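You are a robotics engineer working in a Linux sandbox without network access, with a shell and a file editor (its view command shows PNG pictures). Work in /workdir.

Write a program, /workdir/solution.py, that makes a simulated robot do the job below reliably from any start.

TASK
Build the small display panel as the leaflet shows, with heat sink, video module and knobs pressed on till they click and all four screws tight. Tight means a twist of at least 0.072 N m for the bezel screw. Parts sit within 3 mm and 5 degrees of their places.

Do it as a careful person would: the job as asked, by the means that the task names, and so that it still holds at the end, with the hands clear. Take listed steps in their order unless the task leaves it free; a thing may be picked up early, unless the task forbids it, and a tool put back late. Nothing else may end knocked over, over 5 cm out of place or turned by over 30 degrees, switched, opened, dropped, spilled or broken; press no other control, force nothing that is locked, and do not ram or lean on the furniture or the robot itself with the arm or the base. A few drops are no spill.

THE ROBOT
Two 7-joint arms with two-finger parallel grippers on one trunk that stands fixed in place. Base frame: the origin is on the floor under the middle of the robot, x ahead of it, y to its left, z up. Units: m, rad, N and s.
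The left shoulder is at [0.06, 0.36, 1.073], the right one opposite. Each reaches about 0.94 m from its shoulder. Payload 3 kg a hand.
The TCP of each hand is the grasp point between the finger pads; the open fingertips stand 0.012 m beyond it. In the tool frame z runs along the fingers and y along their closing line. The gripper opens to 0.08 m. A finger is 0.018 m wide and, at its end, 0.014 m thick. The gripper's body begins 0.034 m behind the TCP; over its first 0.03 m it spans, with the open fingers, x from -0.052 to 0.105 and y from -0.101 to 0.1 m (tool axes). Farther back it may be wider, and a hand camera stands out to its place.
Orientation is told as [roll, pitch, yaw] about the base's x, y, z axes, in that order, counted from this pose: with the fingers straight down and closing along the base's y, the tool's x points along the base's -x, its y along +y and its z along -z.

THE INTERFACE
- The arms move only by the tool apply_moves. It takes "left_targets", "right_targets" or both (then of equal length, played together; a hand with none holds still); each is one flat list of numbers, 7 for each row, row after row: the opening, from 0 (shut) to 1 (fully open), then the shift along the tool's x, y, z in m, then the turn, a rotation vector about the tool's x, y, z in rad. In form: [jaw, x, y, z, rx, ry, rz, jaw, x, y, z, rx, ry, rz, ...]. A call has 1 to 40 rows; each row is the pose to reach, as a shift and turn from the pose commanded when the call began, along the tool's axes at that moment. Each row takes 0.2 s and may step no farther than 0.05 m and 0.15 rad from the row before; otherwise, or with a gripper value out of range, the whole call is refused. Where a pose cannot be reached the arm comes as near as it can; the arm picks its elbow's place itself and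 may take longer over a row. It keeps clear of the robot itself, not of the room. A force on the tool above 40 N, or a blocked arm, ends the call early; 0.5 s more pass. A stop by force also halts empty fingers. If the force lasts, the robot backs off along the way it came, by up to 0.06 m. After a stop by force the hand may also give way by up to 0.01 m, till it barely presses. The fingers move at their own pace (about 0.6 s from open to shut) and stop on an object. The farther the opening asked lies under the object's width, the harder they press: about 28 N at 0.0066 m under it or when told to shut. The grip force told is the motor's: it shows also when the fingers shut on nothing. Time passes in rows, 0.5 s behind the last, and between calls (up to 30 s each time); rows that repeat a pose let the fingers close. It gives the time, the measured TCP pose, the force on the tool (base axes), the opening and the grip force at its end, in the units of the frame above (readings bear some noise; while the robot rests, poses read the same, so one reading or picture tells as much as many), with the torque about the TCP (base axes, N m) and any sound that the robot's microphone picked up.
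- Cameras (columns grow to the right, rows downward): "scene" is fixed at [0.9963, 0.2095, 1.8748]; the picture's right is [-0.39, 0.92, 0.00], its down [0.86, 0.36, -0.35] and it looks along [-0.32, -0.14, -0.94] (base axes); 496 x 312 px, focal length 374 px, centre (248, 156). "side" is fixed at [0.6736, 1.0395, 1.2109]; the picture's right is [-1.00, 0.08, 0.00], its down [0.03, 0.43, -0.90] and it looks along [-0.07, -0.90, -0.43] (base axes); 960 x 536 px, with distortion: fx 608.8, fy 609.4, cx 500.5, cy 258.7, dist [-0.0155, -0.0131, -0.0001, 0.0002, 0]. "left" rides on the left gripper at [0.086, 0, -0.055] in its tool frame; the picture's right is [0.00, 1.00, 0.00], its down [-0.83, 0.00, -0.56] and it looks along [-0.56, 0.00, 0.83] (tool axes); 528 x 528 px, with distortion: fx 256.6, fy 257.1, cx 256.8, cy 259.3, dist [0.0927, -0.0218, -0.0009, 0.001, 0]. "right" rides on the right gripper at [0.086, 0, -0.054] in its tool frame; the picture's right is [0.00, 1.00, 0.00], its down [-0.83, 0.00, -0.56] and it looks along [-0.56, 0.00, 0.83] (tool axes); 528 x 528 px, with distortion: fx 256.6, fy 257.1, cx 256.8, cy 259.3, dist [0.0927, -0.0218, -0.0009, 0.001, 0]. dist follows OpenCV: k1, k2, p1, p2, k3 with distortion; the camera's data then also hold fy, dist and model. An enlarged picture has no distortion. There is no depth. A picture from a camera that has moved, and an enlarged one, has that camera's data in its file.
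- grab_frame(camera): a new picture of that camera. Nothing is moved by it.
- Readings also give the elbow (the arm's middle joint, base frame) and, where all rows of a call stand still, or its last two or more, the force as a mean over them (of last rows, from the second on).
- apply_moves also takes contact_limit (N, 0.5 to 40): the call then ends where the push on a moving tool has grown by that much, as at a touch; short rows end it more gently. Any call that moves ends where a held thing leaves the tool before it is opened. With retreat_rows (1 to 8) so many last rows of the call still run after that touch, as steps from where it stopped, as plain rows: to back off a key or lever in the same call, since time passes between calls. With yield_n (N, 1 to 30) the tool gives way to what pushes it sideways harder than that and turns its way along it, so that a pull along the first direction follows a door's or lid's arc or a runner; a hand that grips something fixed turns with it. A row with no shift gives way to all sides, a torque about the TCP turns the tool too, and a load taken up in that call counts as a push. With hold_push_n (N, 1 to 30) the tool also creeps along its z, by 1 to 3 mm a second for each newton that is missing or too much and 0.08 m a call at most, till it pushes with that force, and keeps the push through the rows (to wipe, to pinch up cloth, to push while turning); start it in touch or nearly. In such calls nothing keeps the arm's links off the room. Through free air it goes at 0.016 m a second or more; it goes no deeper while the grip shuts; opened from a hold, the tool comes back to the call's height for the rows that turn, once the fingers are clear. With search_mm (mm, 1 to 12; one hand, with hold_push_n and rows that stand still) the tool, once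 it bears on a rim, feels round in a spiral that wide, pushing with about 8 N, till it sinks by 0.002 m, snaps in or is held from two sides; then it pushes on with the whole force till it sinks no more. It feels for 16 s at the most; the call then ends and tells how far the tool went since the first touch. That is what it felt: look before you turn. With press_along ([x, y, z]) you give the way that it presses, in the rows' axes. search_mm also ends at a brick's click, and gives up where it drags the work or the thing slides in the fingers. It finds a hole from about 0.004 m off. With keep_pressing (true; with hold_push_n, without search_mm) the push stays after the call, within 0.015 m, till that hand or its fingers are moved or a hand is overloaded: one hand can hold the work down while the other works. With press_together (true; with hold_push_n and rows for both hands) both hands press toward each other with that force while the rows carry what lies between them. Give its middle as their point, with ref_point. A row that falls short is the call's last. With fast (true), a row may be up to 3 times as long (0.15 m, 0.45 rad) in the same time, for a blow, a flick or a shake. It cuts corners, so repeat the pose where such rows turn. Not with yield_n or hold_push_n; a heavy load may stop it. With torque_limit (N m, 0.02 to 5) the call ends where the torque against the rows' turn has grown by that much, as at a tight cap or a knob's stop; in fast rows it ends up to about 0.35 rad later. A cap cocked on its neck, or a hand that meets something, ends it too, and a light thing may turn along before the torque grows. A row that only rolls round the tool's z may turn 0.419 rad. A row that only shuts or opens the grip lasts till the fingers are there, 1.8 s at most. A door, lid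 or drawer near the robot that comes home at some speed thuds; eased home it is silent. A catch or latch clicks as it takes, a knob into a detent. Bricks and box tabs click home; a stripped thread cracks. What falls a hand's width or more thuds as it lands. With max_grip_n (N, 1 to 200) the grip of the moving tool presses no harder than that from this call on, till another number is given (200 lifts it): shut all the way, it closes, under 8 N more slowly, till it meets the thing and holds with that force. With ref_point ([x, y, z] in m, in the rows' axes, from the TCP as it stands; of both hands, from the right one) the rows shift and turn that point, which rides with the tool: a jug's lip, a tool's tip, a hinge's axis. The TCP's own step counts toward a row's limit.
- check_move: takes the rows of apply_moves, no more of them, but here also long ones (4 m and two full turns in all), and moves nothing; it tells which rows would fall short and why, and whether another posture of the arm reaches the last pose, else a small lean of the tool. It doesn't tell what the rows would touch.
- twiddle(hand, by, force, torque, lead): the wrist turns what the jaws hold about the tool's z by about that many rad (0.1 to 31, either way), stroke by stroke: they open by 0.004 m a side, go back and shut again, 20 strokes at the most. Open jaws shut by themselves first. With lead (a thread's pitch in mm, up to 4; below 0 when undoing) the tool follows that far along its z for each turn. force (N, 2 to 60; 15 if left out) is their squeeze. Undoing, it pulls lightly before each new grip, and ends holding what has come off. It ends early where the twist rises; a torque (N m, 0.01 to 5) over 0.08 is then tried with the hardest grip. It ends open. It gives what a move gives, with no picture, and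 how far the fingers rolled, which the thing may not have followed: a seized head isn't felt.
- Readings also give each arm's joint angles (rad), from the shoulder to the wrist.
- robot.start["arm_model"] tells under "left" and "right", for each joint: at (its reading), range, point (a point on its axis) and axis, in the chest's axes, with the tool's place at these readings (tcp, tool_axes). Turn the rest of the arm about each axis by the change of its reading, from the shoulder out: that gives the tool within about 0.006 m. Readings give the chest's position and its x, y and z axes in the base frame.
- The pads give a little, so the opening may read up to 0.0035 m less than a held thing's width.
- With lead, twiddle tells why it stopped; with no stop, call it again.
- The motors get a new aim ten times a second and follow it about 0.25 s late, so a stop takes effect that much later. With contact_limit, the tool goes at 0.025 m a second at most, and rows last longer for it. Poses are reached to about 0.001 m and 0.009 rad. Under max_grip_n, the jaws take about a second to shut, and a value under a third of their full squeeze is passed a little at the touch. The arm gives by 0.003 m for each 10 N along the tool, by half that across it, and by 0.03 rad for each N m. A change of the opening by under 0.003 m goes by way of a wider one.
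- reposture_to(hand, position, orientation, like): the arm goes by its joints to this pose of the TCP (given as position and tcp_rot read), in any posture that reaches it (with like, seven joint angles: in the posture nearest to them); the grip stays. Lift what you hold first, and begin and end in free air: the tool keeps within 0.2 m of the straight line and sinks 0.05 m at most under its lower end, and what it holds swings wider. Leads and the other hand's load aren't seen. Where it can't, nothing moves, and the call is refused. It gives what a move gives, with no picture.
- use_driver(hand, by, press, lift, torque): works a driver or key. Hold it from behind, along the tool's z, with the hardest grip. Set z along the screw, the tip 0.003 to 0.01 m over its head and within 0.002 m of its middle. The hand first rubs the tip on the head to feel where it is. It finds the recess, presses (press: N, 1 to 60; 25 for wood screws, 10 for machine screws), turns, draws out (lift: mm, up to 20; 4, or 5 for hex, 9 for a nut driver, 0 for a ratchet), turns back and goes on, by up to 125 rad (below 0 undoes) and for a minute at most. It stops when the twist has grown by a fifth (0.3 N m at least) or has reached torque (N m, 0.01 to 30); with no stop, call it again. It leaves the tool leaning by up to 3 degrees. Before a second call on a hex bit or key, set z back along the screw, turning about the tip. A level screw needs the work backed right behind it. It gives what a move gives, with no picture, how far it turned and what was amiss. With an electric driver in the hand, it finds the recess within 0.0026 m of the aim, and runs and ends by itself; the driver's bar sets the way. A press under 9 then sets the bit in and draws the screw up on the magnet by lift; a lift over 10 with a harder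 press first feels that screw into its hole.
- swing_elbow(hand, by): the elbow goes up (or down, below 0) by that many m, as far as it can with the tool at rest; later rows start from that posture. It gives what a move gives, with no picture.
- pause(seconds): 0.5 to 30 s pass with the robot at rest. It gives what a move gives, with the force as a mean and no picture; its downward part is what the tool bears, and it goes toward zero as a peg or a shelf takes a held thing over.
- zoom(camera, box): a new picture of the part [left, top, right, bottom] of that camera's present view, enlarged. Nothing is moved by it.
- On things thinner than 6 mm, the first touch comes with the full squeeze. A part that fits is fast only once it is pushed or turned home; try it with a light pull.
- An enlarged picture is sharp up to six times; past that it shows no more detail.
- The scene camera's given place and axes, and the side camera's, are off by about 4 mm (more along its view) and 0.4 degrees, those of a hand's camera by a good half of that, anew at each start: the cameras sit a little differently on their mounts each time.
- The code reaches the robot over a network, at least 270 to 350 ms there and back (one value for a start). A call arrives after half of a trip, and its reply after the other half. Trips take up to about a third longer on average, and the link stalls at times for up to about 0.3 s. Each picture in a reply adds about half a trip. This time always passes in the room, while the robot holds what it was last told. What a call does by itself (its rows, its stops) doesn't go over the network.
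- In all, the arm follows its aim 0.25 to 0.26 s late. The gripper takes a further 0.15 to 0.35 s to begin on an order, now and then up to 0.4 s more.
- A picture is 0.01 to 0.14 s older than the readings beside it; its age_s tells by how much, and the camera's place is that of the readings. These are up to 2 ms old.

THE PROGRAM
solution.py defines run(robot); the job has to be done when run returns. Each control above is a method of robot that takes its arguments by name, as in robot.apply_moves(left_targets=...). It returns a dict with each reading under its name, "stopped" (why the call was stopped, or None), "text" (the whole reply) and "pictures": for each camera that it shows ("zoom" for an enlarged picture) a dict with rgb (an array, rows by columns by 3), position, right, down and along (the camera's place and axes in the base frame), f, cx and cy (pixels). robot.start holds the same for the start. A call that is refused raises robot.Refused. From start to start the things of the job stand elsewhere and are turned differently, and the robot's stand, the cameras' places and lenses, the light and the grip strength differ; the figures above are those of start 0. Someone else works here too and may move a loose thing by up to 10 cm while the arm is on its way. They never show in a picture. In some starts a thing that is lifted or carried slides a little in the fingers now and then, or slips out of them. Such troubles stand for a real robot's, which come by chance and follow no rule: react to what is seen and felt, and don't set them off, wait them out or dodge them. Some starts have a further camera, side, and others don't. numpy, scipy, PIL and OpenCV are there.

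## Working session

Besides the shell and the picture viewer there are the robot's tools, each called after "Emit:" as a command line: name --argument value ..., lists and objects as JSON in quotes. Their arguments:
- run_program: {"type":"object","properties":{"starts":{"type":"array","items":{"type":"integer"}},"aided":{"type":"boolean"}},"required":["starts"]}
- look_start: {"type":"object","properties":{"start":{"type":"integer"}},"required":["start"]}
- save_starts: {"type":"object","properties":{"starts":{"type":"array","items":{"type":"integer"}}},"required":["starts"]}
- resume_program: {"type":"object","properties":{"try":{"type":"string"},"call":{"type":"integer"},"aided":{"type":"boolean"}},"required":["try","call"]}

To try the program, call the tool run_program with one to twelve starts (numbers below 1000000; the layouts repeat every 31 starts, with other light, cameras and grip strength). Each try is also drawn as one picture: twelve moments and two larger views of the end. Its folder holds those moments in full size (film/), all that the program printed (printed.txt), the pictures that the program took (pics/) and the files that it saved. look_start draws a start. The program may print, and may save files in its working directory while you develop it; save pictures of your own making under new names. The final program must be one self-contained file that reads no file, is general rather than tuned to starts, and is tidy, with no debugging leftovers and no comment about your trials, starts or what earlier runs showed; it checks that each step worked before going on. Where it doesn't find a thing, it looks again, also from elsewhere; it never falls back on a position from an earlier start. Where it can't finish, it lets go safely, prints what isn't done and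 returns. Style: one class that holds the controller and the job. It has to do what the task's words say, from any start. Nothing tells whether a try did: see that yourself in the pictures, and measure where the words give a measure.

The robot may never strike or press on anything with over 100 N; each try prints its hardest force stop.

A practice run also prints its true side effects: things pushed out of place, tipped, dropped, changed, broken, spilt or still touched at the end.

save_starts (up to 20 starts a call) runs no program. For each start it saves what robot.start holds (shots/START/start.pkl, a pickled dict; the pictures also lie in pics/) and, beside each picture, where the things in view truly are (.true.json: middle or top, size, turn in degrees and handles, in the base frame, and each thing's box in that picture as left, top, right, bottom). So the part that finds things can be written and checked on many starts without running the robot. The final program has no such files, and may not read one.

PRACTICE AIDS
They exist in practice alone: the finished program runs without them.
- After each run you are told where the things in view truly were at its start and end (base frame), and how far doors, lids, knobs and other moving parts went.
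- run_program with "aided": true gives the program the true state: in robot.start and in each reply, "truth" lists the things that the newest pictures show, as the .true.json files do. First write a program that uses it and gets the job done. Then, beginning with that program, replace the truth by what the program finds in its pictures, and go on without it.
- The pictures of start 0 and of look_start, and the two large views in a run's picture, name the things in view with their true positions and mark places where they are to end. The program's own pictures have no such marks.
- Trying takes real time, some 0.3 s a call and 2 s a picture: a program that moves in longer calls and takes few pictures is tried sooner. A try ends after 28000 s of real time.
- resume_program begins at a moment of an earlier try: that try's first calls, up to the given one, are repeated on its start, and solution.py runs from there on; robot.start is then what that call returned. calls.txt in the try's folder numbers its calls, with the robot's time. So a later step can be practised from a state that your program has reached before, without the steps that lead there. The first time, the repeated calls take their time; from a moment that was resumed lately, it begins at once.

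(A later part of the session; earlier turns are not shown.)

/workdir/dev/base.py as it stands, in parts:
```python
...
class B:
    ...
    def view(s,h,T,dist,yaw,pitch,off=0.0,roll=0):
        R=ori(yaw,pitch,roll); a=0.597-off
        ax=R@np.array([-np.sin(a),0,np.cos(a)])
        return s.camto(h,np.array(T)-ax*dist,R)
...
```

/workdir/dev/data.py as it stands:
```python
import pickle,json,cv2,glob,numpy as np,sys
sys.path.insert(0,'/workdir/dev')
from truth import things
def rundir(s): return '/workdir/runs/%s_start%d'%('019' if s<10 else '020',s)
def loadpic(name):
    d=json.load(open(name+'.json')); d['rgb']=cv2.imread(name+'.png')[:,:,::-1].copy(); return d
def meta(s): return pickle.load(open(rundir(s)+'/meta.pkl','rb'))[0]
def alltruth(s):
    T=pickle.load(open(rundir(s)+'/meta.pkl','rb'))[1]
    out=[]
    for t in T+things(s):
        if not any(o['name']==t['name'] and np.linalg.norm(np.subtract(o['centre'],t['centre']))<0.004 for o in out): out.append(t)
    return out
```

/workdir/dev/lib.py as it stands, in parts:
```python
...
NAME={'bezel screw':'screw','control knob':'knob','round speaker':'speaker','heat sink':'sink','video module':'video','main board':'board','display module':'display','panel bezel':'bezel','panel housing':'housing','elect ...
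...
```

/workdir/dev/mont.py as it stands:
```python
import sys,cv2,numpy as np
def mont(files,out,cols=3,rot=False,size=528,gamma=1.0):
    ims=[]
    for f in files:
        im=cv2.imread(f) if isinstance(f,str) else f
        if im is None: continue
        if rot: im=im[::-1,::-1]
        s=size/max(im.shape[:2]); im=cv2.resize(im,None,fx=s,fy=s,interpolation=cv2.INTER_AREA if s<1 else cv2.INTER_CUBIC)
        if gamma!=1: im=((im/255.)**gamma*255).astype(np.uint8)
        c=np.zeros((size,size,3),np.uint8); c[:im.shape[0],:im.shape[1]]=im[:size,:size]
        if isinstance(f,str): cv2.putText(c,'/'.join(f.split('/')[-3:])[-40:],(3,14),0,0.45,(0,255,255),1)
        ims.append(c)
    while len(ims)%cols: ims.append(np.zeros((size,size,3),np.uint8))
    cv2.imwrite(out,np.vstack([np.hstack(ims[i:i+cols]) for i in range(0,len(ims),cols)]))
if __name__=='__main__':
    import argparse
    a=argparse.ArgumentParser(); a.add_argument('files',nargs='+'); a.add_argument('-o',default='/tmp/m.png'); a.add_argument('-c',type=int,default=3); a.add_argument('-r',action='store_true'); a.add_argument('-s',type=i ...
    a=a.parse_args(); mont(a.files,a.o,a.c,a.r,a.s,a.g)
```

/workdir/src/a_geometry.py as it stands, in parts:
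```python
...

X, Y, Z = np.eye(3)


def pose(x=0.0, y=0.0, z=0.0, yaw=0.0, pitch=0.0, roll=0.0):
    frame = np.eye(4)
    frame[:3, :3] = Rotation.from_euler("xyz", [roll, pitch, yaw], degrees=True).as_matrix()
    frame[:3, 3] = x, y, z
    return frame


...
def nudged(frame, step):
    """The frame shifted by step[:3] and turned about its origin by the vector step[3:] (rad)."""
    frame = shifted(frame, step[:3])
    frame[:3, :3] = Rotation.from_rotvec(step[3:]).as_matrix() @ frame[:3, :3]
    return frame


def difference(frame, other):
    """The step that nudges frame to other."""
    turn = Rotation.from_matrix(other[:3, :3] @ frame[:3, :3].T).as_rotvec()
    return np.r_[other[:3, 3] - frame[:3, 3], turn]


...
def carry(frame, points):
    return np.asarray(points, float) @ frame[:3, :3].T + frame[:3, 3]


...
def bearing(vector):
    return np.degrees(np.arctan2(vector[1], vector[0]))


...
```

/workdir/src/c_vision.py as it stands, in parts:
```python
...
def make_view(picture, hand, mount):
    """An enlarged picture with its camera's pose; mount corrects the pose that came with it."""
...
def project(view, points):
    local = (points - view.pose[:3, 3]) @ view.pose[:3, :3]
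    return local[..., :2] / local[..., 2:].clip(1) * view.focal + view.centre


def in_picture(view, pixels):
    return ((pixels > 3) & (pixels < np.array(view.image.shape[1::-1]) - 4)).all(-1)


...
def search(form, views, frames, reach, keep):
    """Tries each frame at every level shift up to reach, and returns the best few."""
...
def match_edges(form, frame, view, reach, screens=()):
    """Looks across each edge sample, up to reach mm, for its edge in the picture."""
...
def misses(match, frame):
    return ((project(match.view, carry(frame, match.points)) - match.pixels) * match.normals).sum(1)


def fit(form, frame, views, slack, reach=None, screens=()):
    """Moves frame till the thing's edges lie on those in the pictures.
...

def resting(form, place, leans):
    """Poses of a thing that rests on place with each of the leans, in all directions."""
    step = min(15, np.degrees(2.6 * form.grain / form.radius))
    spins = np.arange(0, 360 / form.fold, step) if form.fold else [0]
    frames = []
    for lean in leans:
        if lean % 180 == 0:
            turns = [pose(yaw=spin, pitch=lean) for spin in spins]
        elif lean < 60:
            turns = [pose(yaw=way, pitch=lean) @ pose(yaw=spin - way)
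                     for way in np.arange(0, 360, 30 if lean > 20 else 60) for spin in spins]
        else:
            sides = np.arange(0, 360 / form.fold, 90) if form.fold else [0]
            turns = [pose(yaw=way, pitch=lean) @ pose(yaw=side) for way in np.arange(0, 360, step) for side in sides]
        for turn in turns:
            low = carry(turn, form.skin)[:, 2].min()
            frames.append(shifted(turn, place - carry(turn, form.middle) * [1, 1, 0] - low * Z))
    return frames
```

View /workdir/pics/m.png

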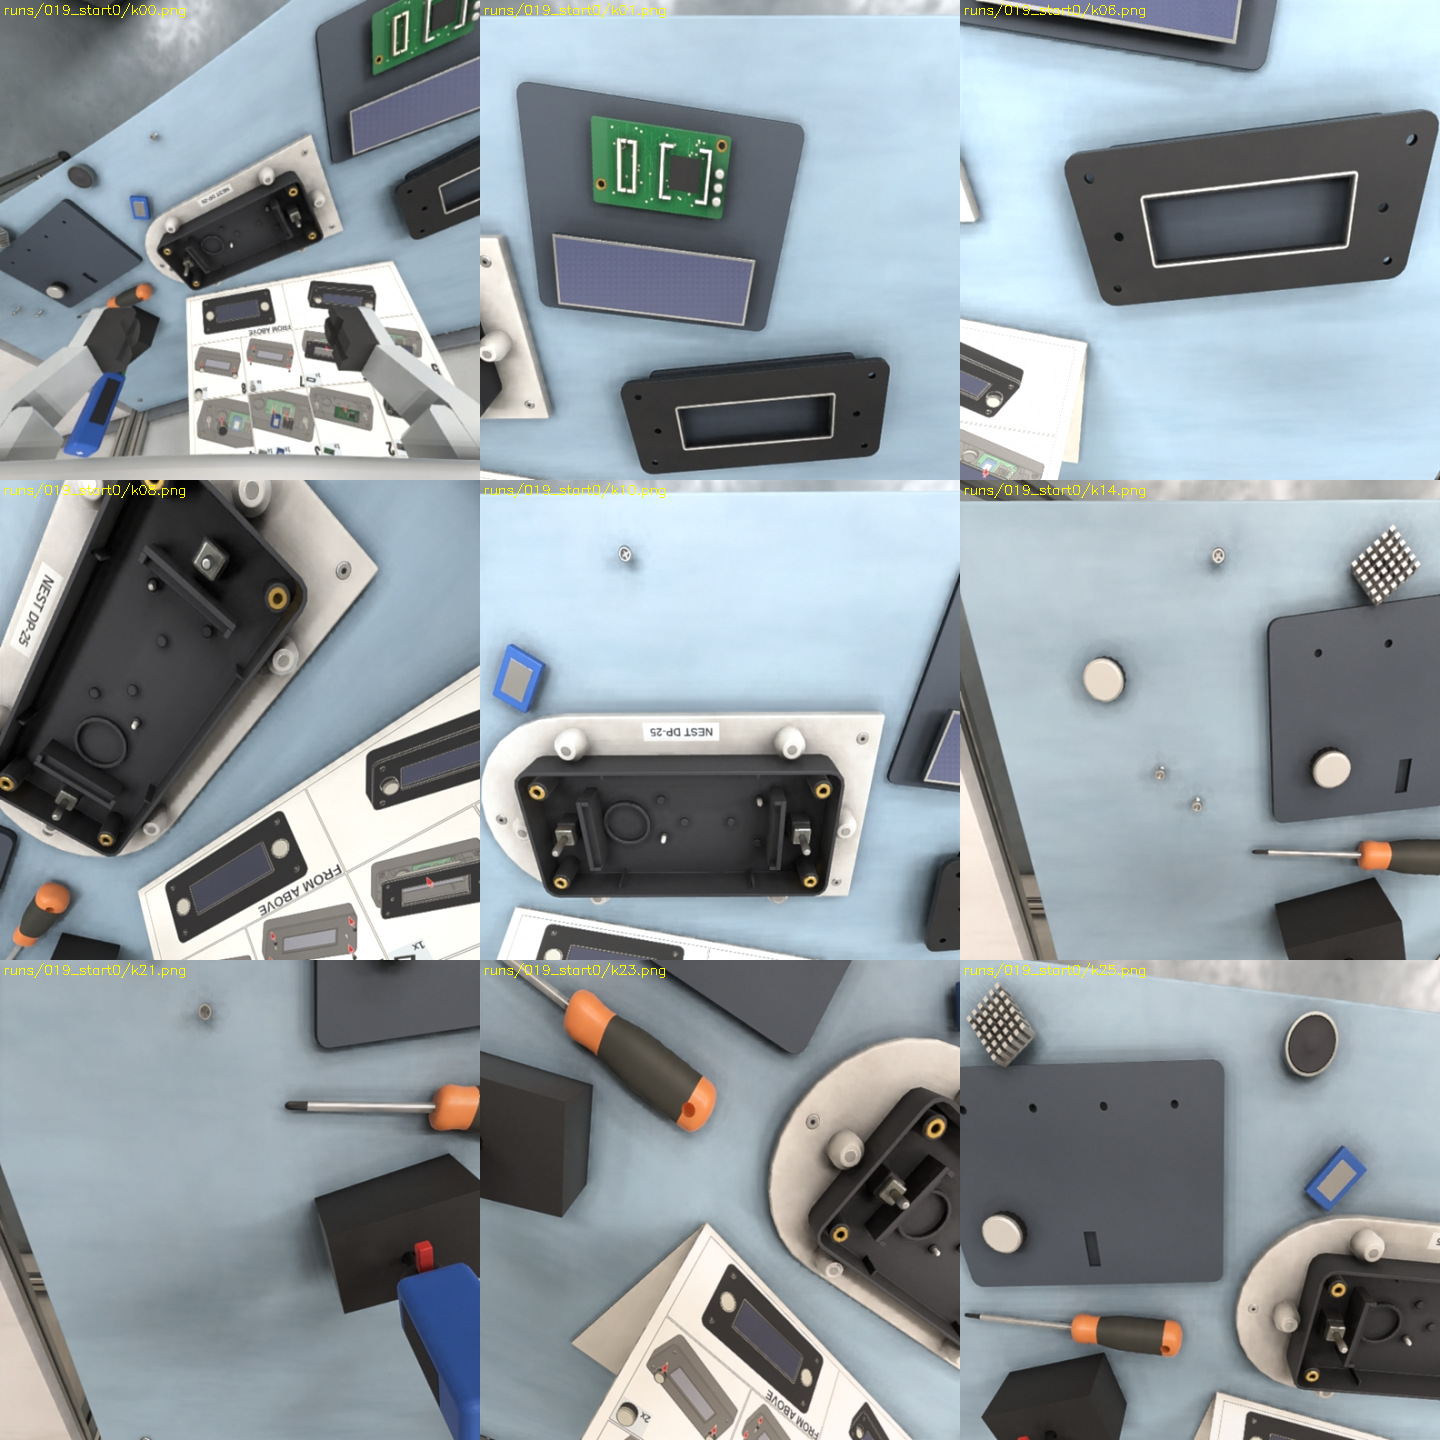

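```bash
cd /workdir/dev; python3 -c "
from lib import *
L=np.array([60,360.]);R=np.array([60,-360.])
for s in range(20):
    T={t['name']:t for t in alltruth(s)}
    c=lambda n:np.array(T[n]['centre'][:2])*1e3
    h=c('panel housing'); r=lambda p,S:int(norm(p-S))
    print(s,h,T['panel housing']['yaw'],'board L',r(h+[0,22],L),'R',r(h+[0,22],R),'spk R',r(h+[0,-51],R),'L',r(h+[0,-51],L),'bez pick',r(c('panel bezel')-[41,0],L),'drv',r(c('electric cross screwdriver'),R),T['electric cross screwdriver']['yaw'],int(bearing(c('electric cross screwdriver')-R)),'holes R',[r(h+[y,-x],R) for x,y in HOLES],'L',[r(h+[y,-x],L) for x,y in HOLES])
"; cat ba.py | head -60
```

```text
0 [745.  90.] -90.0 board L 728 R 831 spk R 792 L 756 bez pick 735 drv 811 -71.0 7 holes R [852, 917, 727, 803] L [662, 744, 746, 819]
1 [745.  90.] -90.0 board L 728 R 831 spk R 792 L 756 bez pick 718 drv 873 -82.0 10 holes R [852, 917, 727, 803] L [662, 744, 746, 819]
2 [695. -60.] -90.0 board L 749 R 711 spk R 682 L 790 bez pick 705 drv 771 -75.0 1 holes R [720, 790, 623, 703] L [669, 745, 794, 859]
3 [745.  40.] -90.0 board L 747 R 804 spk R 768 L 779 bez pick 719 drv 843 -74.0 4 holes R [820, 887, 705, 783] L [676, 757, 772, 844]
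4 [745. -10.] -90.0 board L 768 R 779 spk R 747 L 804 bez pick 750 drv 908 -56.0 3 holes R [790, 859, 686, 765] L [693, 772, 801, 870]
5 [745.  40.] -90.0 board L 747 R 804 spk R 768 L 779 bez pick 769 drv 837 -104.0 5 holes R [820, 887, 705, 783] L [676, 757, 772, 844]
6 [745.  90.] -90.0 board L 728 R 831 spk R 792 L 756 bez pick 743 drv 923 -97.0 9 holes R [852, 917, 727, 803] L [662, 744, 746, 819]
7 [795.  90.] -90.0 board L 775 R 873 spk R 836 L 802 bez pick 761 drv 911 -86.0 15 holes R [890, 957, 772, 848] L [711, 793, 789, 864]
8 [695.  40.] -90.0 board L 701 R 762 spk R 724 L 735 bez pick 644 drv 755 -83.0 3 holes R [781, 847, 660, 736] L [629, 709, 731, 801]
9 [645. -10.] -90.0 board L 680 R 693 spk R 656 L 720 bez pick 634 drv 742 -90.0 13 holes R [711, 777, 594, 671] L [602, 679, 724, 789]
10 [795. 140.] -90.0 board L 761 R 901 spk R 861 L 783 bez pick 789 drv 908 -89.0 19 holes R [922, 987, 795, 869] L [701, 784, 767, 843]
11 [745.  90.] -90.0 board L 728 R 831 spk R 792 L 756 bez pick 782 drv 817 -78.0 11 holes R [852, 917, 727, 803] L [662, 744, 746, 819]
12 [795.  40.] -90.0 board L 793 R 847 spk R 813 L 823 bez pick 758 drv 967 -101.0 6 holes R [859, 928, 751, 829] L [724, 805, 815, 887]
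13 [695. -10.] -90.0 board L 724 R 735 spk R 701 L 761 bez pick 655 drv 793 -90.0 13 holes R [749, 817, 640, 718] L [647, 725, 762, 829]
14 [745. -10.] -90.0 board L 768 R 779 spk R 747 L 804 bez pick 760 drv 813 -104.0 6 holes R [790, 859, 686, 765] L [693, 772, 801, 870]
15 [695.  90.] -90.0 board L 681 R 791 spk R 749 L 711 bez pick 695 drv 825 -118.0 10 holes R [814, 877, 684, 758] L [614, 695, 703, 775]
16 [745. -10.] -90.0 board L 768 R 779 spk R 747 L 804 bez pick 724 drv 853 -110.0 2 holes R [790, 859, 686, 765] L [693, 772, 801, 870]
17 [695.  90.] -90.0 board L 681 R 791 spk R 749 L 711 bez pick 680 drv 784 -103.0 9 holes R [814, 877, 684, 758] L [614, 695, 703, 775]
18 [695. -60.] -90.0 board L 749 R 711 spk R 682 L 790 bez pick 696 drv 785 -76.0 -2 holes R [720, 790, 623, 703] L [669, 745, 794, 859]
19 [695. 140.] -90.0 board L 665 R 822 spk R 777 L 690 bez pick 737 drv 814 -95.0 12 holes R [850, 910, 710, 781] L [603, 686, 678, 752]
from vis import *
np.set_printoptions(precision=2)
cal=np.load('cal0.npy'); D='/workdir/runs/005_start0/'
def proj(s,P):
    q=(np.atleast_2d(P)-s.C)@s.R; a=q[:,:2]/q[:,2:]; e=s.e
    return (a*(1+e[3]*(a*a).sum(1))[:,None]*[1+e[0],1+e[0]+e[4]]+e[1:3])*s.f+s.c
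V.proj=proj; V.e=np.zeros(5)
L=lambda n,k:[V(D+f'{n}{i}',cal[0]) for i in range(k)]
cz=[V(f'/workdir/runs/004_start0/cz_left{i}',cal[0]) for i in range(6)]
Z=[0,0,0]
def hm(x,c):
    M=np.vstack([circ(a*109,b*42,x[0],5.5,GOLD) for a in(-1,1) for b in(-1,1)])
    M[((c-M[:,:3])*M[:,6:9]).sum(1)>0,2]+=x[1]
    Rm=rect(0,0,0,125,58,DARK,30,0.15); Rm=Rm[((c-Rm[:,:3])*Rm[:,6:9]).sum(1)<0]
    return np.vstack([M,Rm,circ(x[2],0,x[3],20.45,LIGHT),circ(x[2],0,x[3],17.65,DARK)])
def bm(x,c):
    Rm=rect(0,0,0,48,27,GREEN,30,0.1); Rm=Rm[((c-Rm[:,:3])*Rm[:,6:9]).sum(1)<0]
    return np.vstack([circ(42,14,x[0],4,GOLD),circ(-42,-21,x[0],4,GOLD),Rm])
G=[(cz+L('ha',4)+L('hb',4),hm,[744.8,90.1,793,-89.7,0,-1,51,-30]),(L('bo',3)+L('di',3),bm,[610.4,380.6,754,-97.3,0]),
(L('di',3)+L('bo',3),lambda x,c:rect(0,0,0,x[0],x[1],DARK,30),[690.2,370.6,761.2,-97.1,76.5,26.1]),
(L('be',3)+L('bf',3),lambda x,c:np.vstack([circ(a*109,b*42,0,3.25,Z) for a in(-1,1) for b in(-1,1)]+[circ(a*98,0,0,3.5,DARK) for a in(-1,1)]),[829.1,458.7,765.2,-83.8])]
def run(free,extra=False):
    xs=[np.array(g[2],float) for g in G]; cut=np.cumsum([len(x) for x in xs]); x=np.concatenate(xs+[cal[0]*1e3,np.zeros(5)])
    cs={}
    def world(x):
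        ps=np.split(x,cut); out=[]
        for gi,(g,p) in enumerate(zip(G,ps)):
            R=Rot.from_euler('z',p[3],degrees=True).as_matrix()
            for vi,v in enumerate(g[0]):
                v.set(ps[-1][:6]/1e3); v.e=ps[-1][6:]/1e3*free
                c=cs.setdefault((gi,vi),(v.C*1e3-p[:3])@R); M=g[1](p[4:],c) 
                out.append((v,(M[:,:3]@R.T+p[:3])/1e3,M[:,3:6]@R.T,M[:,6:9]@R.T,M[:,9:]))
        return out
    for Ln in(5,3,3):
        ob=[]
        for v,P,T,N,Wt in world(x):
            uv=v.proj(P);t=v.proj(P+T*1e-4)-uv;t/=np.linalg.norm(t,axis=1)[:,None];n=t[:,::-1]*[1,-1]
            n*=np.sign((n*(v.proj(P+N*1e-4)-uv)).sum(1))[:,None]
            s=np.arange(-Ln-3,Ln+3.01,0.1);q=(uv[:,None]+n[:,None]*s[None,:,None]).astype(np.float32)
            pr=cv2.remap(v.img.astype(np.float32),q,None,cv2.INTER_CUBIC,borderMode=cv2.BORDER_REPLICATE)
            d=ndi.gaussian_filter1d(pr,8,axis=1,order=1)*10
            g=np.where(np.abs(Wt).sum(1)[:,None]>0,(d*Wt[:,None]).sum(2),np.linalg.norm(d,axis=2))*(np.abs(s)<=Ln)
            k=g.argmax(1); ob.append((uv+n*s[k][:,None],n,((g.max(1)>3)&(uv.min(1)>5)&(uv.max(1)<522))))
        def res(y): return np.concatenate([((w[0].proj(w[1])-o[0])*o[1]).sum(1)[o[2]] for w,o in zip(world(y),ob)]+[(y-x)*1e-2])
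        r=least_squares(res,x,loss='cauchy',f_scale=0.5); x=r.x
    print('free',free,'med',np.median(np.abs(r.fun)).round(3),r.cost.round(1))
    for p in np.split(x,cut): print('   ',p)
for f in([0,0,0,0,0],[1,0,0,0,0],[1,1,1,0,0],[1,1,1,1,1]): run(np.array(f))
```

```bash
cd /workdir && python3 - <<'E'
p='src/c_vision.py'; s=open(p).read()
s=s.replace('''def resting(form''','''def calibrate(frame, matches):
    """Finds a thing's pose, and how each camera sits on its hand, from edges matched in many views."""
    spread = np.array([[20, 20, 1, 0.002, 0.002, 0.1]] + 2 * [[2, 2, 2, 0.004, 0.004, 0.004]])

    def unpack(values):
        step, *errors = values.reshape(3, 6) * spread
        return nudged(frame, step), {hand: nudged(pose(), error) for hand, error in zip(HANDS, errors)}

    def residuals(values):
        place, mounts = unpack(values)
        for m in matches:
            m.view.pose = m.view.told @ mounts[m.view.hand]
        return np.concatenate([0.5 * m.weight * np.arctan(misses(m, place)) for m in matches] + [values])

    return unpack(least_squares(residuals, np.zeros(18)).x)


def resting(form''')
open(p,'w').write(s)
p='src/a_geometry.py'; s=open(p).read()
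s=s.replace('X, Y, Z = np.eye(3)\n','X, Y, Z = np.eye(3)\nHANDS = ("left", "right")\n')
open(p,'w').write(s)
E
cat > dev/t3.py <<'E'
from lib import *
import time
F=SHAPES['housing']; out={}
for s in range(20):
    t=[t for t in alltruth(s) if t['name']=='panel housing'][0]; P=pose(t['centre'][0]*1e3,t['centre'][1]*1e3,754,-90)
    ms=[];t0=time.time()
    for n,i,h,f,_,_ in meta(s):
        if n in('survey','panel housing'):
            v=make_view(loadpic(rundir(s)+'/'+f),h,np.eye(4))
            if in_picture(v,project(v,carry(P,[[*a,39] for a in HOLES]))).sum()<2: continue
            r=fit(F,search(F,[v],[P],8,1)[0],[v],(20,3,0.5))
            if r.quality>0.7: ms.append(match_edges(F,r.pose,v,0.8))
    Q,M=calibrate(P,ms); out[s]=(Q,M)
    print(s,len(ms),difference(P,Q)*[1,1,1,1e3,1e3,1e3],*[difference(pose(),M[h])*[1,1,1,1e3,1e3,1e3] for h in HANDS],np.median(np.abs(np.concatenate([misses(m,Q) for m in ms]))).round(2),round(time.time()-t0,1))
pickle.dump(out,open('cal.pkl','wb'))
E
cd dev && python3 t3.py
```

```text
0 6 [-1.03  0.38  0.62 -0.87  0.01  3.55] [ 0.33 -0.55  0.86  1.1   2.14  1.62] [-0.99 -1.59  0.14  1.64 -0.89 -0.5 ] 0.23 1.1
1 6 [ 0.48  0.18 -0.34 -0.51 -0.25  1.22] [ 0.82  2.57  1.18 -0.71  2.4  -0.37] [ 0.24  0.03 -2.   -0.62  2.04 -0.82] 0.26 0.9
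2 6 [ 0.09 -0.16 -0.15 -0.15 -0.46  0.48] [ 1.68  1.92 -0.87 -0.79  0.49  1.78] [-0.89  1.61  3.23 -1.98 -1.58 -1.46] 0.2 1.0
3 6 [-0.2   0.88 -0.48  0.42  0.19  2.17] [ 0.48  1.48 -2.52 -1.67 -2.67 -0.57] [-1.48 -0.43  0.36  0.88 -2.34  0.36] 0.22 0.9
4 6 [-0.4   0.49  0.04 -0.48  0.15 -0.26] [-1.79  0.48  1.26 -1.12 -0.85 -0.67] [ 0.33  1.14 -1.24 -0.9  -0.72  4.4 ] 0.24 1.1
5 6 [-0.36  0.76 -0.86 -0.01  0.19 -0.9 ] [-0.14 -0.6  -4.25  1.78 -1.83  1.52] [-2.18 -0.97 -3.53  0.38 -1.12 -0.36] 0.26 0.8
6 6 [ 0.28  0.09 -0.37 -0.41 -0.14  1.07] [ 0.73  0.05 -0.71  1.39  1.79  1.27] [-1.54  0.51 -1.6  -0.66 -1.39  0.71] 0.21 1.1
7 6 [ 0.97  0.51 -0.26 -0.42 -0.47 -0.08] [-1.3   0.7  -0.4   2.14 -0.38 -1.42] [-0.45 -0.23  1.19  1.   -1.58 -0.38] 0.27 1.0
8 6 [-0.02  0.91  0.05 -0.36  0.09  1.72] [ 1.31  2.75  0.66 -3.54  2.65 -0.94] [ 0.19 -1.45  1.42  2.33 -0.45  0.12] 0.24 0.9
9 6 [-0.12  0.19 -0.65  0.12 -0.27  0.2 ] [ 0.46  0.96 -3.88  1.69 -3.04  0.65] [ 0.54 -0.06  0.89  0.62 -0.18  1.69] 0.24 0.9
10 6 [ 0.36  0.58  0.02  0.09 -0.34  0.24] [ 0.62 -0.11 -0.15  2.26  0.57 -0.47] [ 0.32  2.06  2.52 -1.59 -1.22  1.07] 0.26 0.9
11 6 [ 0.43  0.99  0.03  0.1  -0.4   0.72] [ 1.41  1.46 -0.13  2.12  0.14 -1.5 ] [-0.07  0.    3.41 -0.43 -0.59 -2.1 ] 0.23 0.9
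12 7 [-0.07  0.47  0.17  0.52  0.08  0.36] [ 1.24  0.32  0.53  1.21  1.11 -1.15] [ 1.08 -1.08  1.24  1.82 -1.84  0.3 ] 0.23 1.0
13 6 [0.01 0.31 0.09 0.27 0.48 0.43] [-0.27  0.15  2.18 -2.47 -0.24 -1.26] [-2.15 -0.09 -3.57 -0.46 -0.74 -0.55] 0.24 0.9
14 6 [-0.13  0.4   0.37 -0.   -0.05  0.8 ] [ 0.81  0.77  0.16  0.14 -0.65 -0.52] [ 0.13 -0.98  3.41  1.13 -0.54 -2.4 ] 0.23 0.9
15 6 [ 0.26  0.34 -0.14 -0.11 -0.04  0.01] [ 2.85  1.2  -2.06 -0.79  2.65  0.3 ] [-0.56 -0.84  2.53  1.11 -0.93 -1.73] 0.27 0.9
16 6 [0.39 0.51 0.24 0.38 0.08 4.01] [ 0.54 -1.24 -1.31  0.53 -2.32  1.37] [ 1.25 -0.89  1.68  1.93  1.32 -0.93] 0.27 0.9
17 6 [-0.1   0.24 -0.23 -0.25 -0.28 -1.16] [ 1.16  0.39 -0.51  1.71  1.97 -0.67] [1.11 0.26 0.22 0.43 0.42 2.23] 0.26 0.8
18 6 [ 0.05  0.11 -0.16  0.14 -0.07 -1.56] [ 0.32 -1.   -2.88  1.03 -1.48  0.93] [ 1.11 -2.04 -2.04  3.34  0.58  3.43] 0.24 0.9
19 6 [ 0.64 -0.27 -0.8   0.52 -0.16 -0.94] [-0.57  2.48 -1.84 -3.03 -3.03 -2.33] [ 0.3   0.12 -1.94 -0.13  1.76  0.2 ] 0.24 0.8
```

```bash
cd /workdir/dev && cat >> lib.py <<'E'

def cviews(s,names=('survey',)):
    Q,M=pickle.load(open('/workdir/dev/cal.pkl','rb'))[s]
    return Q,[make_view(loadpic(rundir(s)+'/'+f),h,M[h]) for n,i,h,f,_,_ in meta(s) if NAME.get(n,n) in names]
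def tpose(s,name):
    t=[t for t in alltruth(s) if NAME.get(t['name'],t['name'])==name][0]
    return pose(t['centre'][0]*1e3,t['centre'][1]*1e3,t['foot_top_z'][0]*1e3,t['yaw'])
def ortho(v,frame,hx,hy,k,step=20):
    xs=np.arange(-hx*k,hx*k)/k; ys=np.arange(hy*k,-hy*k,-1)/k
    P=np.stack([*np.meshgrid(xs,ys),np.zeros((len(ys),len(xs)))],-1)
    im=cv2.remap(((v.image[:,:,::-1]/255)**0.75*255).astype(np.uint8),project(v,carry(frame,P)).astype(np.float32),None,cv2.INTER_CUBIC); o=im.copy()
    for x in range(-(hx//step)*step,hx,step): cv2.line(o,(int((x+hx)*k),0),(int((x+hx)*k),9999),(0,0,255),1); cv2.putText(im,str(x),(int((x+hx)*k)+1,10),0,0.35,(0,0,255))
    for y in range(-(hy//step)*step,hy,step): cv2.line(o,(0,int((hy-y)*k)),(9999,int((hy-y)*k)),(0,0,255),1); cv2.putText(im,str(y),(1,int((hy-y)*k)-1),0,0.35,(0,0,255))
    return cv2.addWeighted(im,0.75,o,0.25,0)
E
python3 -c "
from lib import *
Q,V=cviews(0)
a=ortho(V[3],Q,190,110,2); b=ortho(V[6],Q,190,110,2); c=ortho(V[2],Q,190,110,2); d=ortho(V[2],Q@pose(z=30),190,110,2)
e=ortho(V[3],Q@pose(z=30),190,110,2)
f=ortho(V[7],tpose(0,'cross screwdriver')@pose(z=15),190,110,2)
cv2.imwrite('../pics/m.png',np.vstack([np.hstack([a,b]),np.hstack([c,d]),np.hstack([e,f])]))
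"
```

```text
(no output)
```

View /workdir/pics/m.png

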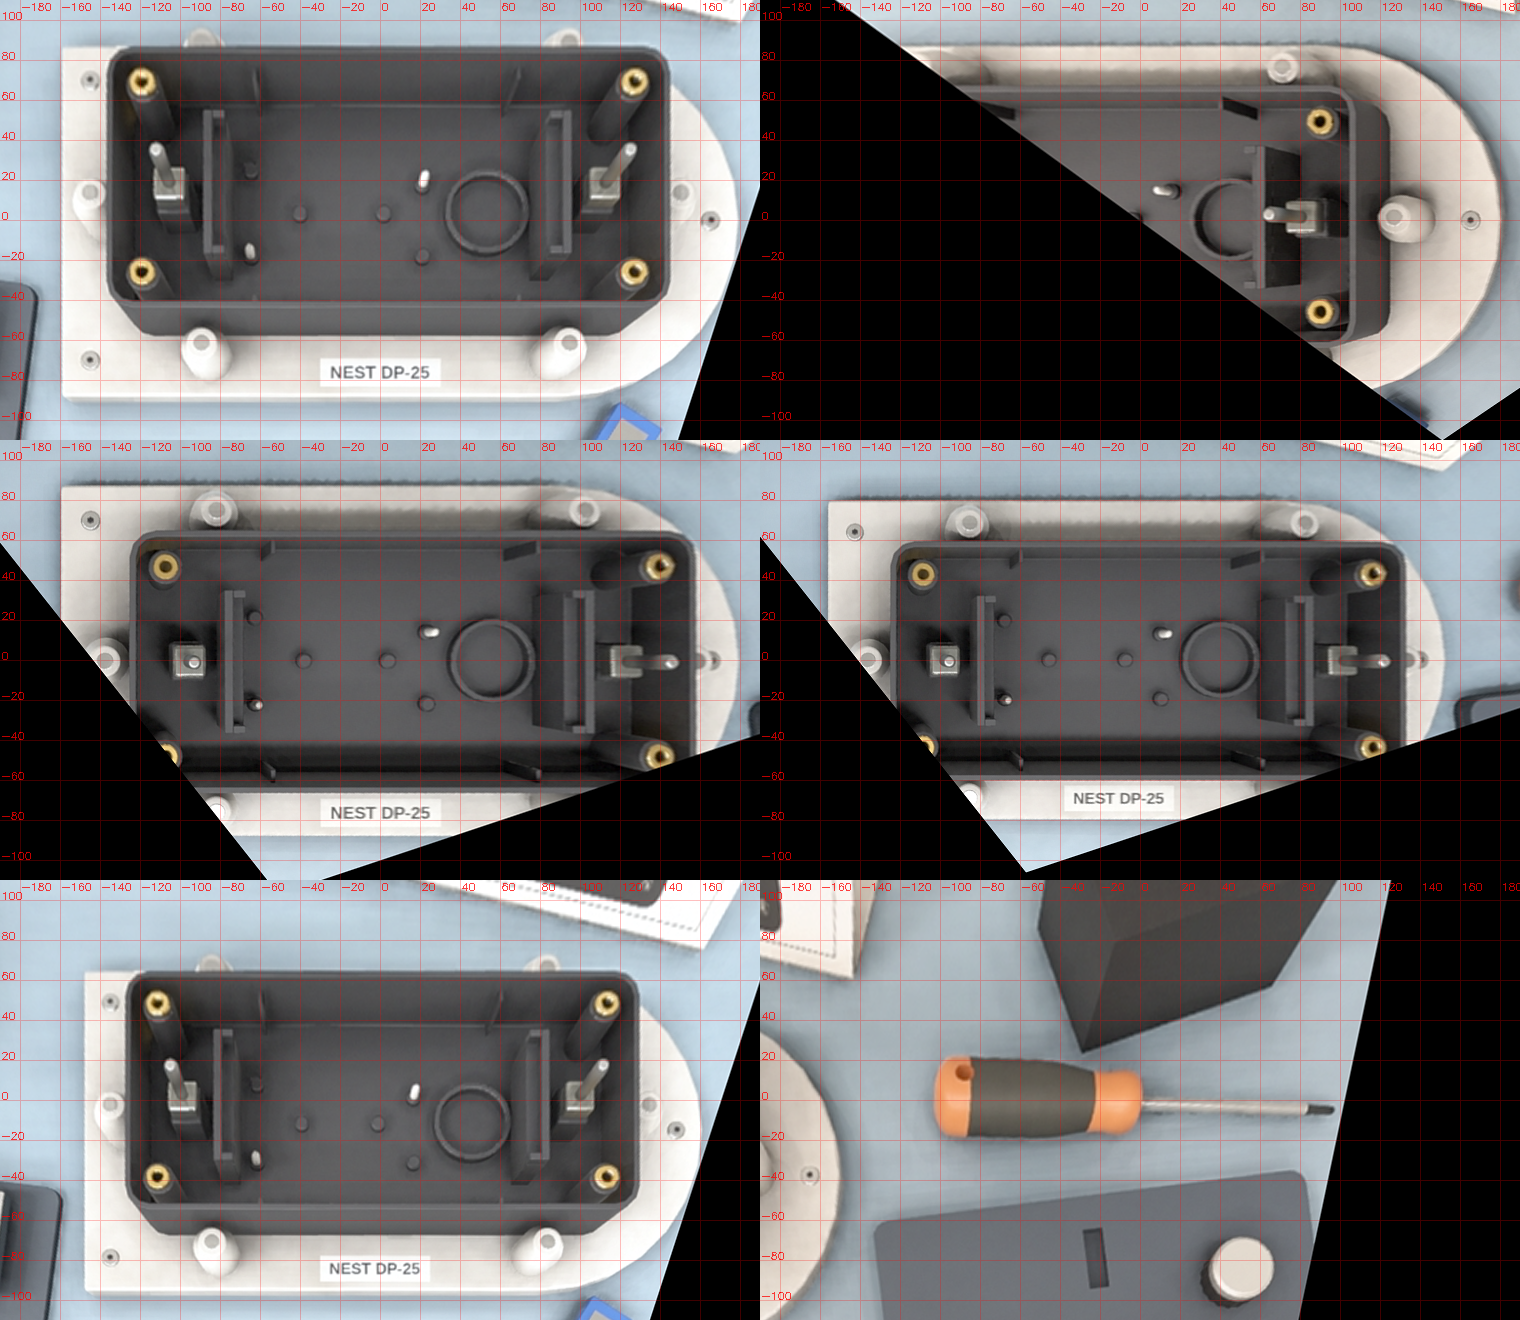

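```bash
cd /workdir/dev && python3 -c "
from lib import *
Q,V=cviews(0)
L=tpose(0,'leaflet')
a=ortho(V[1],L@pose(-130,-60),127,73,3); b=ortho(V[6],L@pose(130,0),127,73,3)
c=ortho(V[0],tpose(0,'display rest')@pose(z=4),127,110,3); d=ortho(V[7],tpose(0,'small parts board')@pose(z=11),127,110,3)
H=tpose(0,'tool block')
e=ortho(V[5],H@pose(z=70),127,73,3)
f=ortho(V[1],tpose(0,'bezel')@pose(z=6.3),127,73,3)
cv2.imwrite('../pics/m.png',np.vstack([np.hstack([a,b]),np.hstack([c,d]),np.hstack([e,f])]))
"; ls ../runs/005_start0 ../runs/00[6-9]_start0 ../runs/010_start0 | tr '\n' ' ' | sed 's/[a-zA-Z0-9_]*\.json//g'
```

```text
../runs/005_start0:  be0.png  be1.png  be2.png  bf0.png  bf1.png  bf2.png  bo0.png  bo1.png  bo2.png calls.txt  di0.png  di1.png  di2.png  fi0.png  fi100.png  fi12.png  fi50.png film film.png  ga0.png  ga1.png  gb0.png  gb1.png  ha0.png  ha1.png  ha2.png  ha3.png  hb0.png  hb1.png  hb2.png  hb3.png pics printed.txt  sc1.png solution.py  sp1.png  vi0.png  vi1.png  ../runs/006_start0: calls.txt film film.png  inhand.png  over.png pics  placed.png printed.txt  s0.png  s1.png  sc0.png  sc1.png solution.py  ../runs/007_start0:  a0.png  a1.png  a2.png  a3.png  b0.png  b1.png  b2.png calls.txt film film.png pics printed.txt solution.py  ../runs/008_start0: calls.txt film film.png pics printed.txt solution.py  ../runs/009_start0:  a0.png calls.txt film film.png pics printed.txt solution.py  ../runs/010_start0: calls.txt  d0.png  d1.png  d2.png  d3.png  d4.png  d5.png film film.png pics printed.txt solution.py 
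```

View /workdir/pics/m.png

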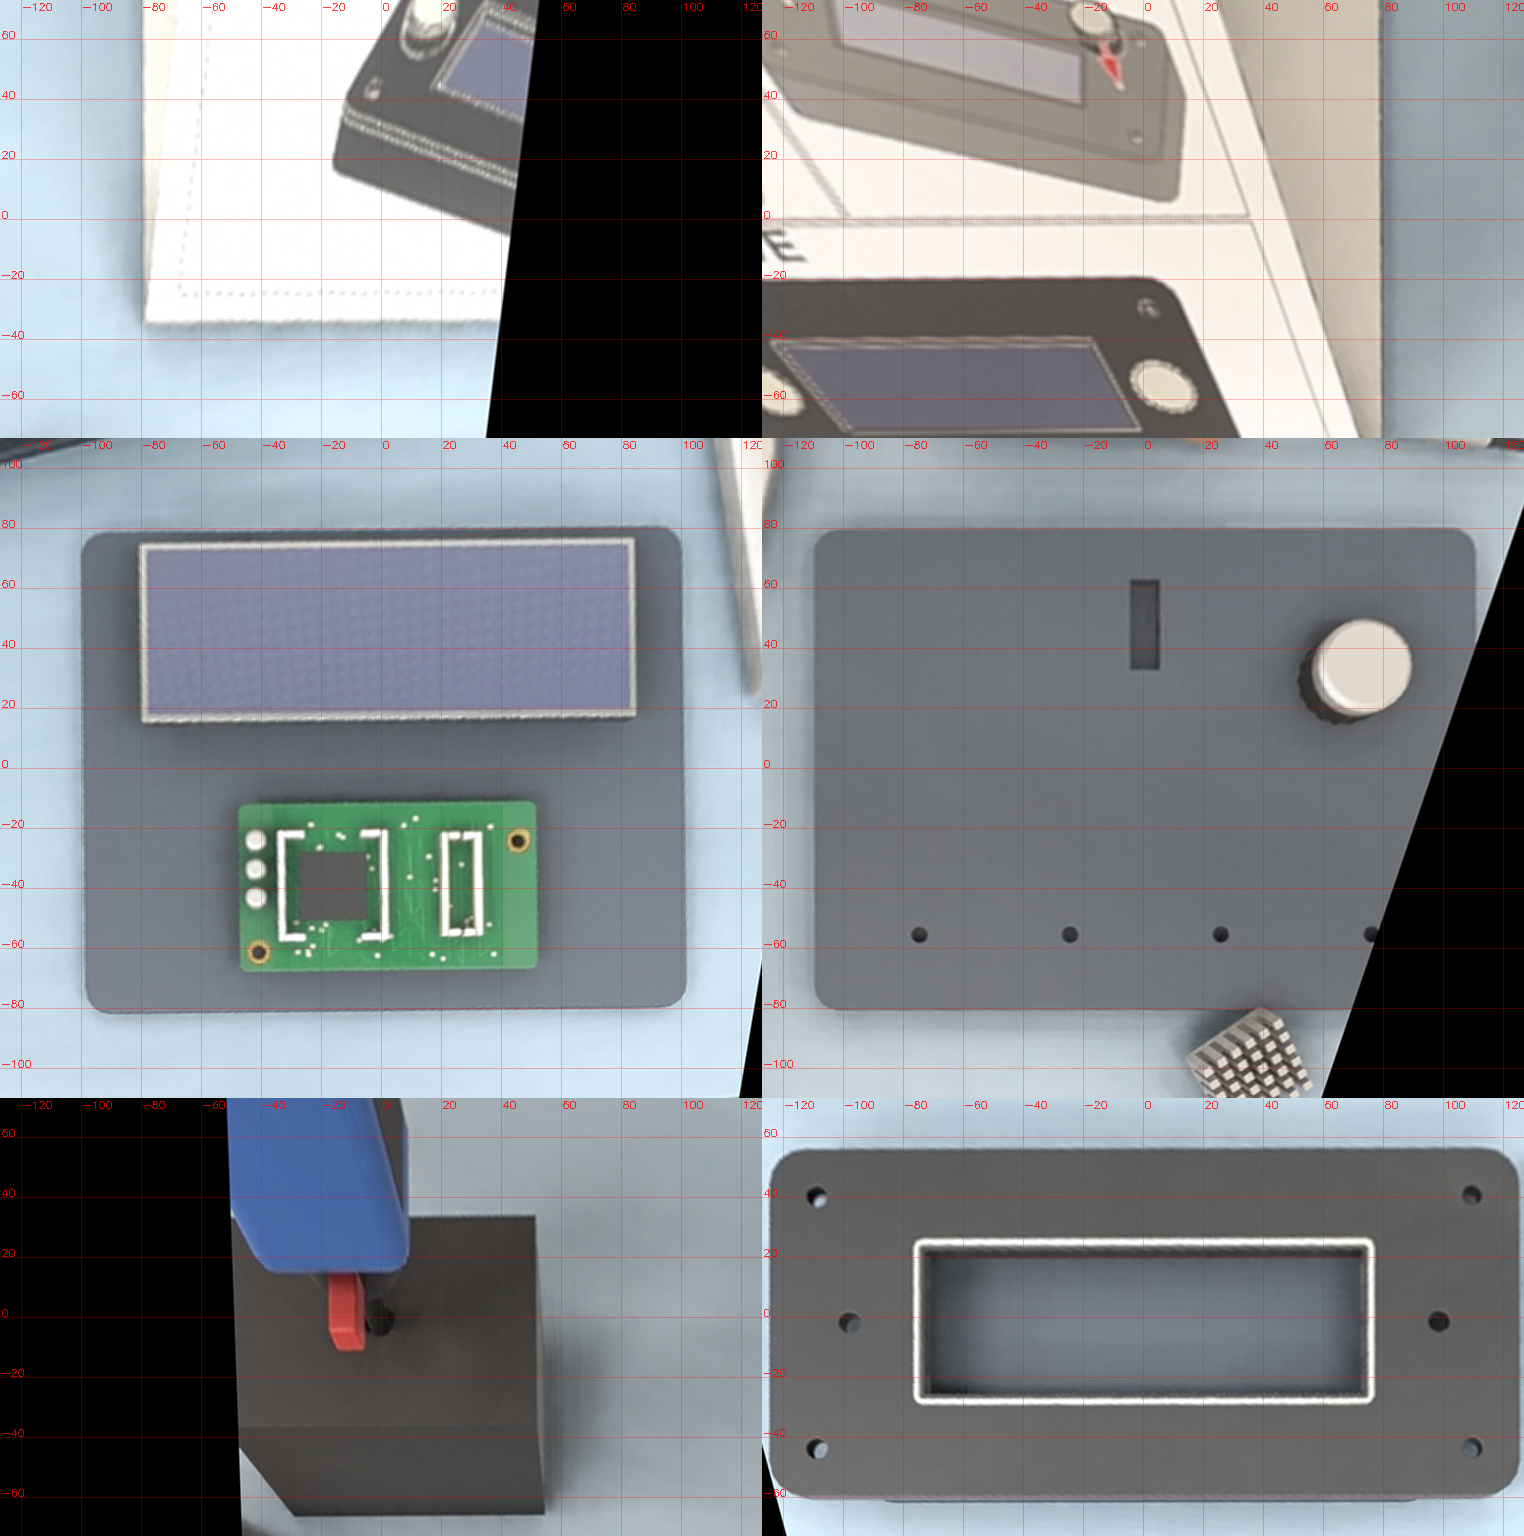

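```bash
cd /workdir; grep -l "chk\|check_move" runs/*/solution.py; for d in $(grep -l "b.chk" runs/*/solution.py | xargs -n1 dirname); do grep -i "row\|reach" $d/printed.txt | cut -c1-330 | sort -u | awk 'NR%7==1' | head -5; done; tail -32 runs/010_start0/solution.py; python3 dev/mont.py runs/010_start0/d[0-5].png -o pics/m.png -c 3 -s 440 -g 0.7
```

```text
runs/002_start0/solution.py
runs/004_start0/solution.py
runs/005_start0/solution.py
runs/006_start0/solution.py
runs/007_start0/solution.py
runs/008_start0/solution.py
runs/009_start0/solution.py
runs/010_start0/solution.py
runs/011_start0/solution.py
runs/012_start0/solution.py
runs/013_start0/solution.py
runs/014_start0/solution.py
runs/015_start0/solution.py
runs/016_start0/solution.py
runs/017_start0/solution.py
runs/018_start11/solution.py
runs/018_start5/solution.py
runs/019_start0/solution.py
runs/019_start1/solution.py
runs/019_start2/solution.py
runs/019_start3/solution.py
runs/019_start4/solution.py
runs/019_start5/solution.py
runs/019_start6/solution.py
runs/019_start7/solution.py
runs/019_start8/solution.py
runs/019_start9/solution.py
runs/020_start10/solution.py
runs/020_start11/solution.py
runs/020_start12/solution.py
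runs/020_start13/solution.py
runs/020_start14/solution.py
runs/020_start15/solution.py
runs/020_start16/solution.py
runs/020_start17/solution.py
runs/020_start18/solution.py
runs/020_start19/solution.py
0.76 -0.3 right hand would fall short: row 1 (row 1: the arm is stretched; short by 0.187 m and 0.087 rad; no clear posture reaches the last pose from here)
0.98 -0.3 right hand would fall short: row 1 (row 1: the arm is stretched; short by 0.177 m and 0.087 rad; no clear posture reaches the last pose from here)
            if any(n in t['name'] for n in names): print('   T',t['name'],t['centre'],t.get('yaw'),t.get('tilt'),t.get('foot_top_z'))
        return r['pictures'][h]
    def tip(s,h,name,w=60):
        s.save(s.r.zoom(camera=h,box=[257-w,355-w,257+w,355+w])['pictures']['zoom'],name)
    def path(s,h,poses,**kw):
        p0,Ra=s.pose(h); rows=[]
        for p,R in poses:
            rows+=[s.jaw[h],*(Ra.T@(np.array(p)-p0)),*Rot.from_matrix(Ra.T@R).as_rotvec()]
        s.last=s.r.apply_moves(**{h+'_targets':[float(x) for x in rows]},**kw); return s.last
    def err(s,h,p,R,tag=''):
        q,Q=s.pose(h); e=(q-p)*1e3; a=Rot.from_matrix(Q@R.T).as_rotvec()*1e3
        print('  err',tag,e.round(2),a.round(0)); return e,a
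    def settle(s,h,p,R,n=3,mode=1):
        p=np.array(p)
        for i in range(n):
            Rq=Rot.from_rotvec([0.025,0.0,0.015]).as_matrix()@R if mode else R
            s.path(h,[(p+[0,0.004,0.010],Rq),(p+[0,0.004,0.010],Rq),(p+[0,0,0.01],R),(p+[0,0,0.005],R),(p,R)])
            e,a=s.err(h,p,R)
            if np.abs(e).max()<0.15 and np.abs(a).max()<2.5:break
def run(robot):
    b=B(robot); h='left'
    b.grip(h,0.016); p,R=b.pose(h); b.go(h,p+[0,0,0.05],step=0.02); b.tr(h,'bezel screw')
    b.go(h,[0.66,0.42,0.92],ori(-1.4,-0.6))
    h='right'
    R=ori(np.radians(19),-0.42); D=np.array([0.864,-0.252,0.945])
    b.go(h,D-R[:,2]*0.08,R,jaw=0.9); b.go(h,D-R[:,2]*0.04,R); b.go(h,D,R,step=0.01,contact_limit=5); b.say(h,'at')
    b.grip(h,0); b.say(h,'grip'); b.save(b.tr(h,'electric'),'d0')
    p,R=b.pose(h); b.go(h,p+[0,0,0.1],step=0.01); b.say(h,'up'); b.save(b.tr(h,'electric'),'d1')
    b.last=robot.pause(seconds=2); b.say(h,'weight')
    R=ori(0.7,-0.42); b.go(h,[0.7022,0.199,1.02],R); b.last=robot.pause(seconds=0.5); b.say(h,'over')
    pic=b.tr(h,'electric'); b.save(pic,'d2'); b.zoomat(h,pic,[0.7022,0.199,0.82],0.06,'d3')
    pic=b.grab('left'); b.save(pic,'d4'); b.zoomat('left',pic,[0.7022,0.199,0.82],0.06,'d5')
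```

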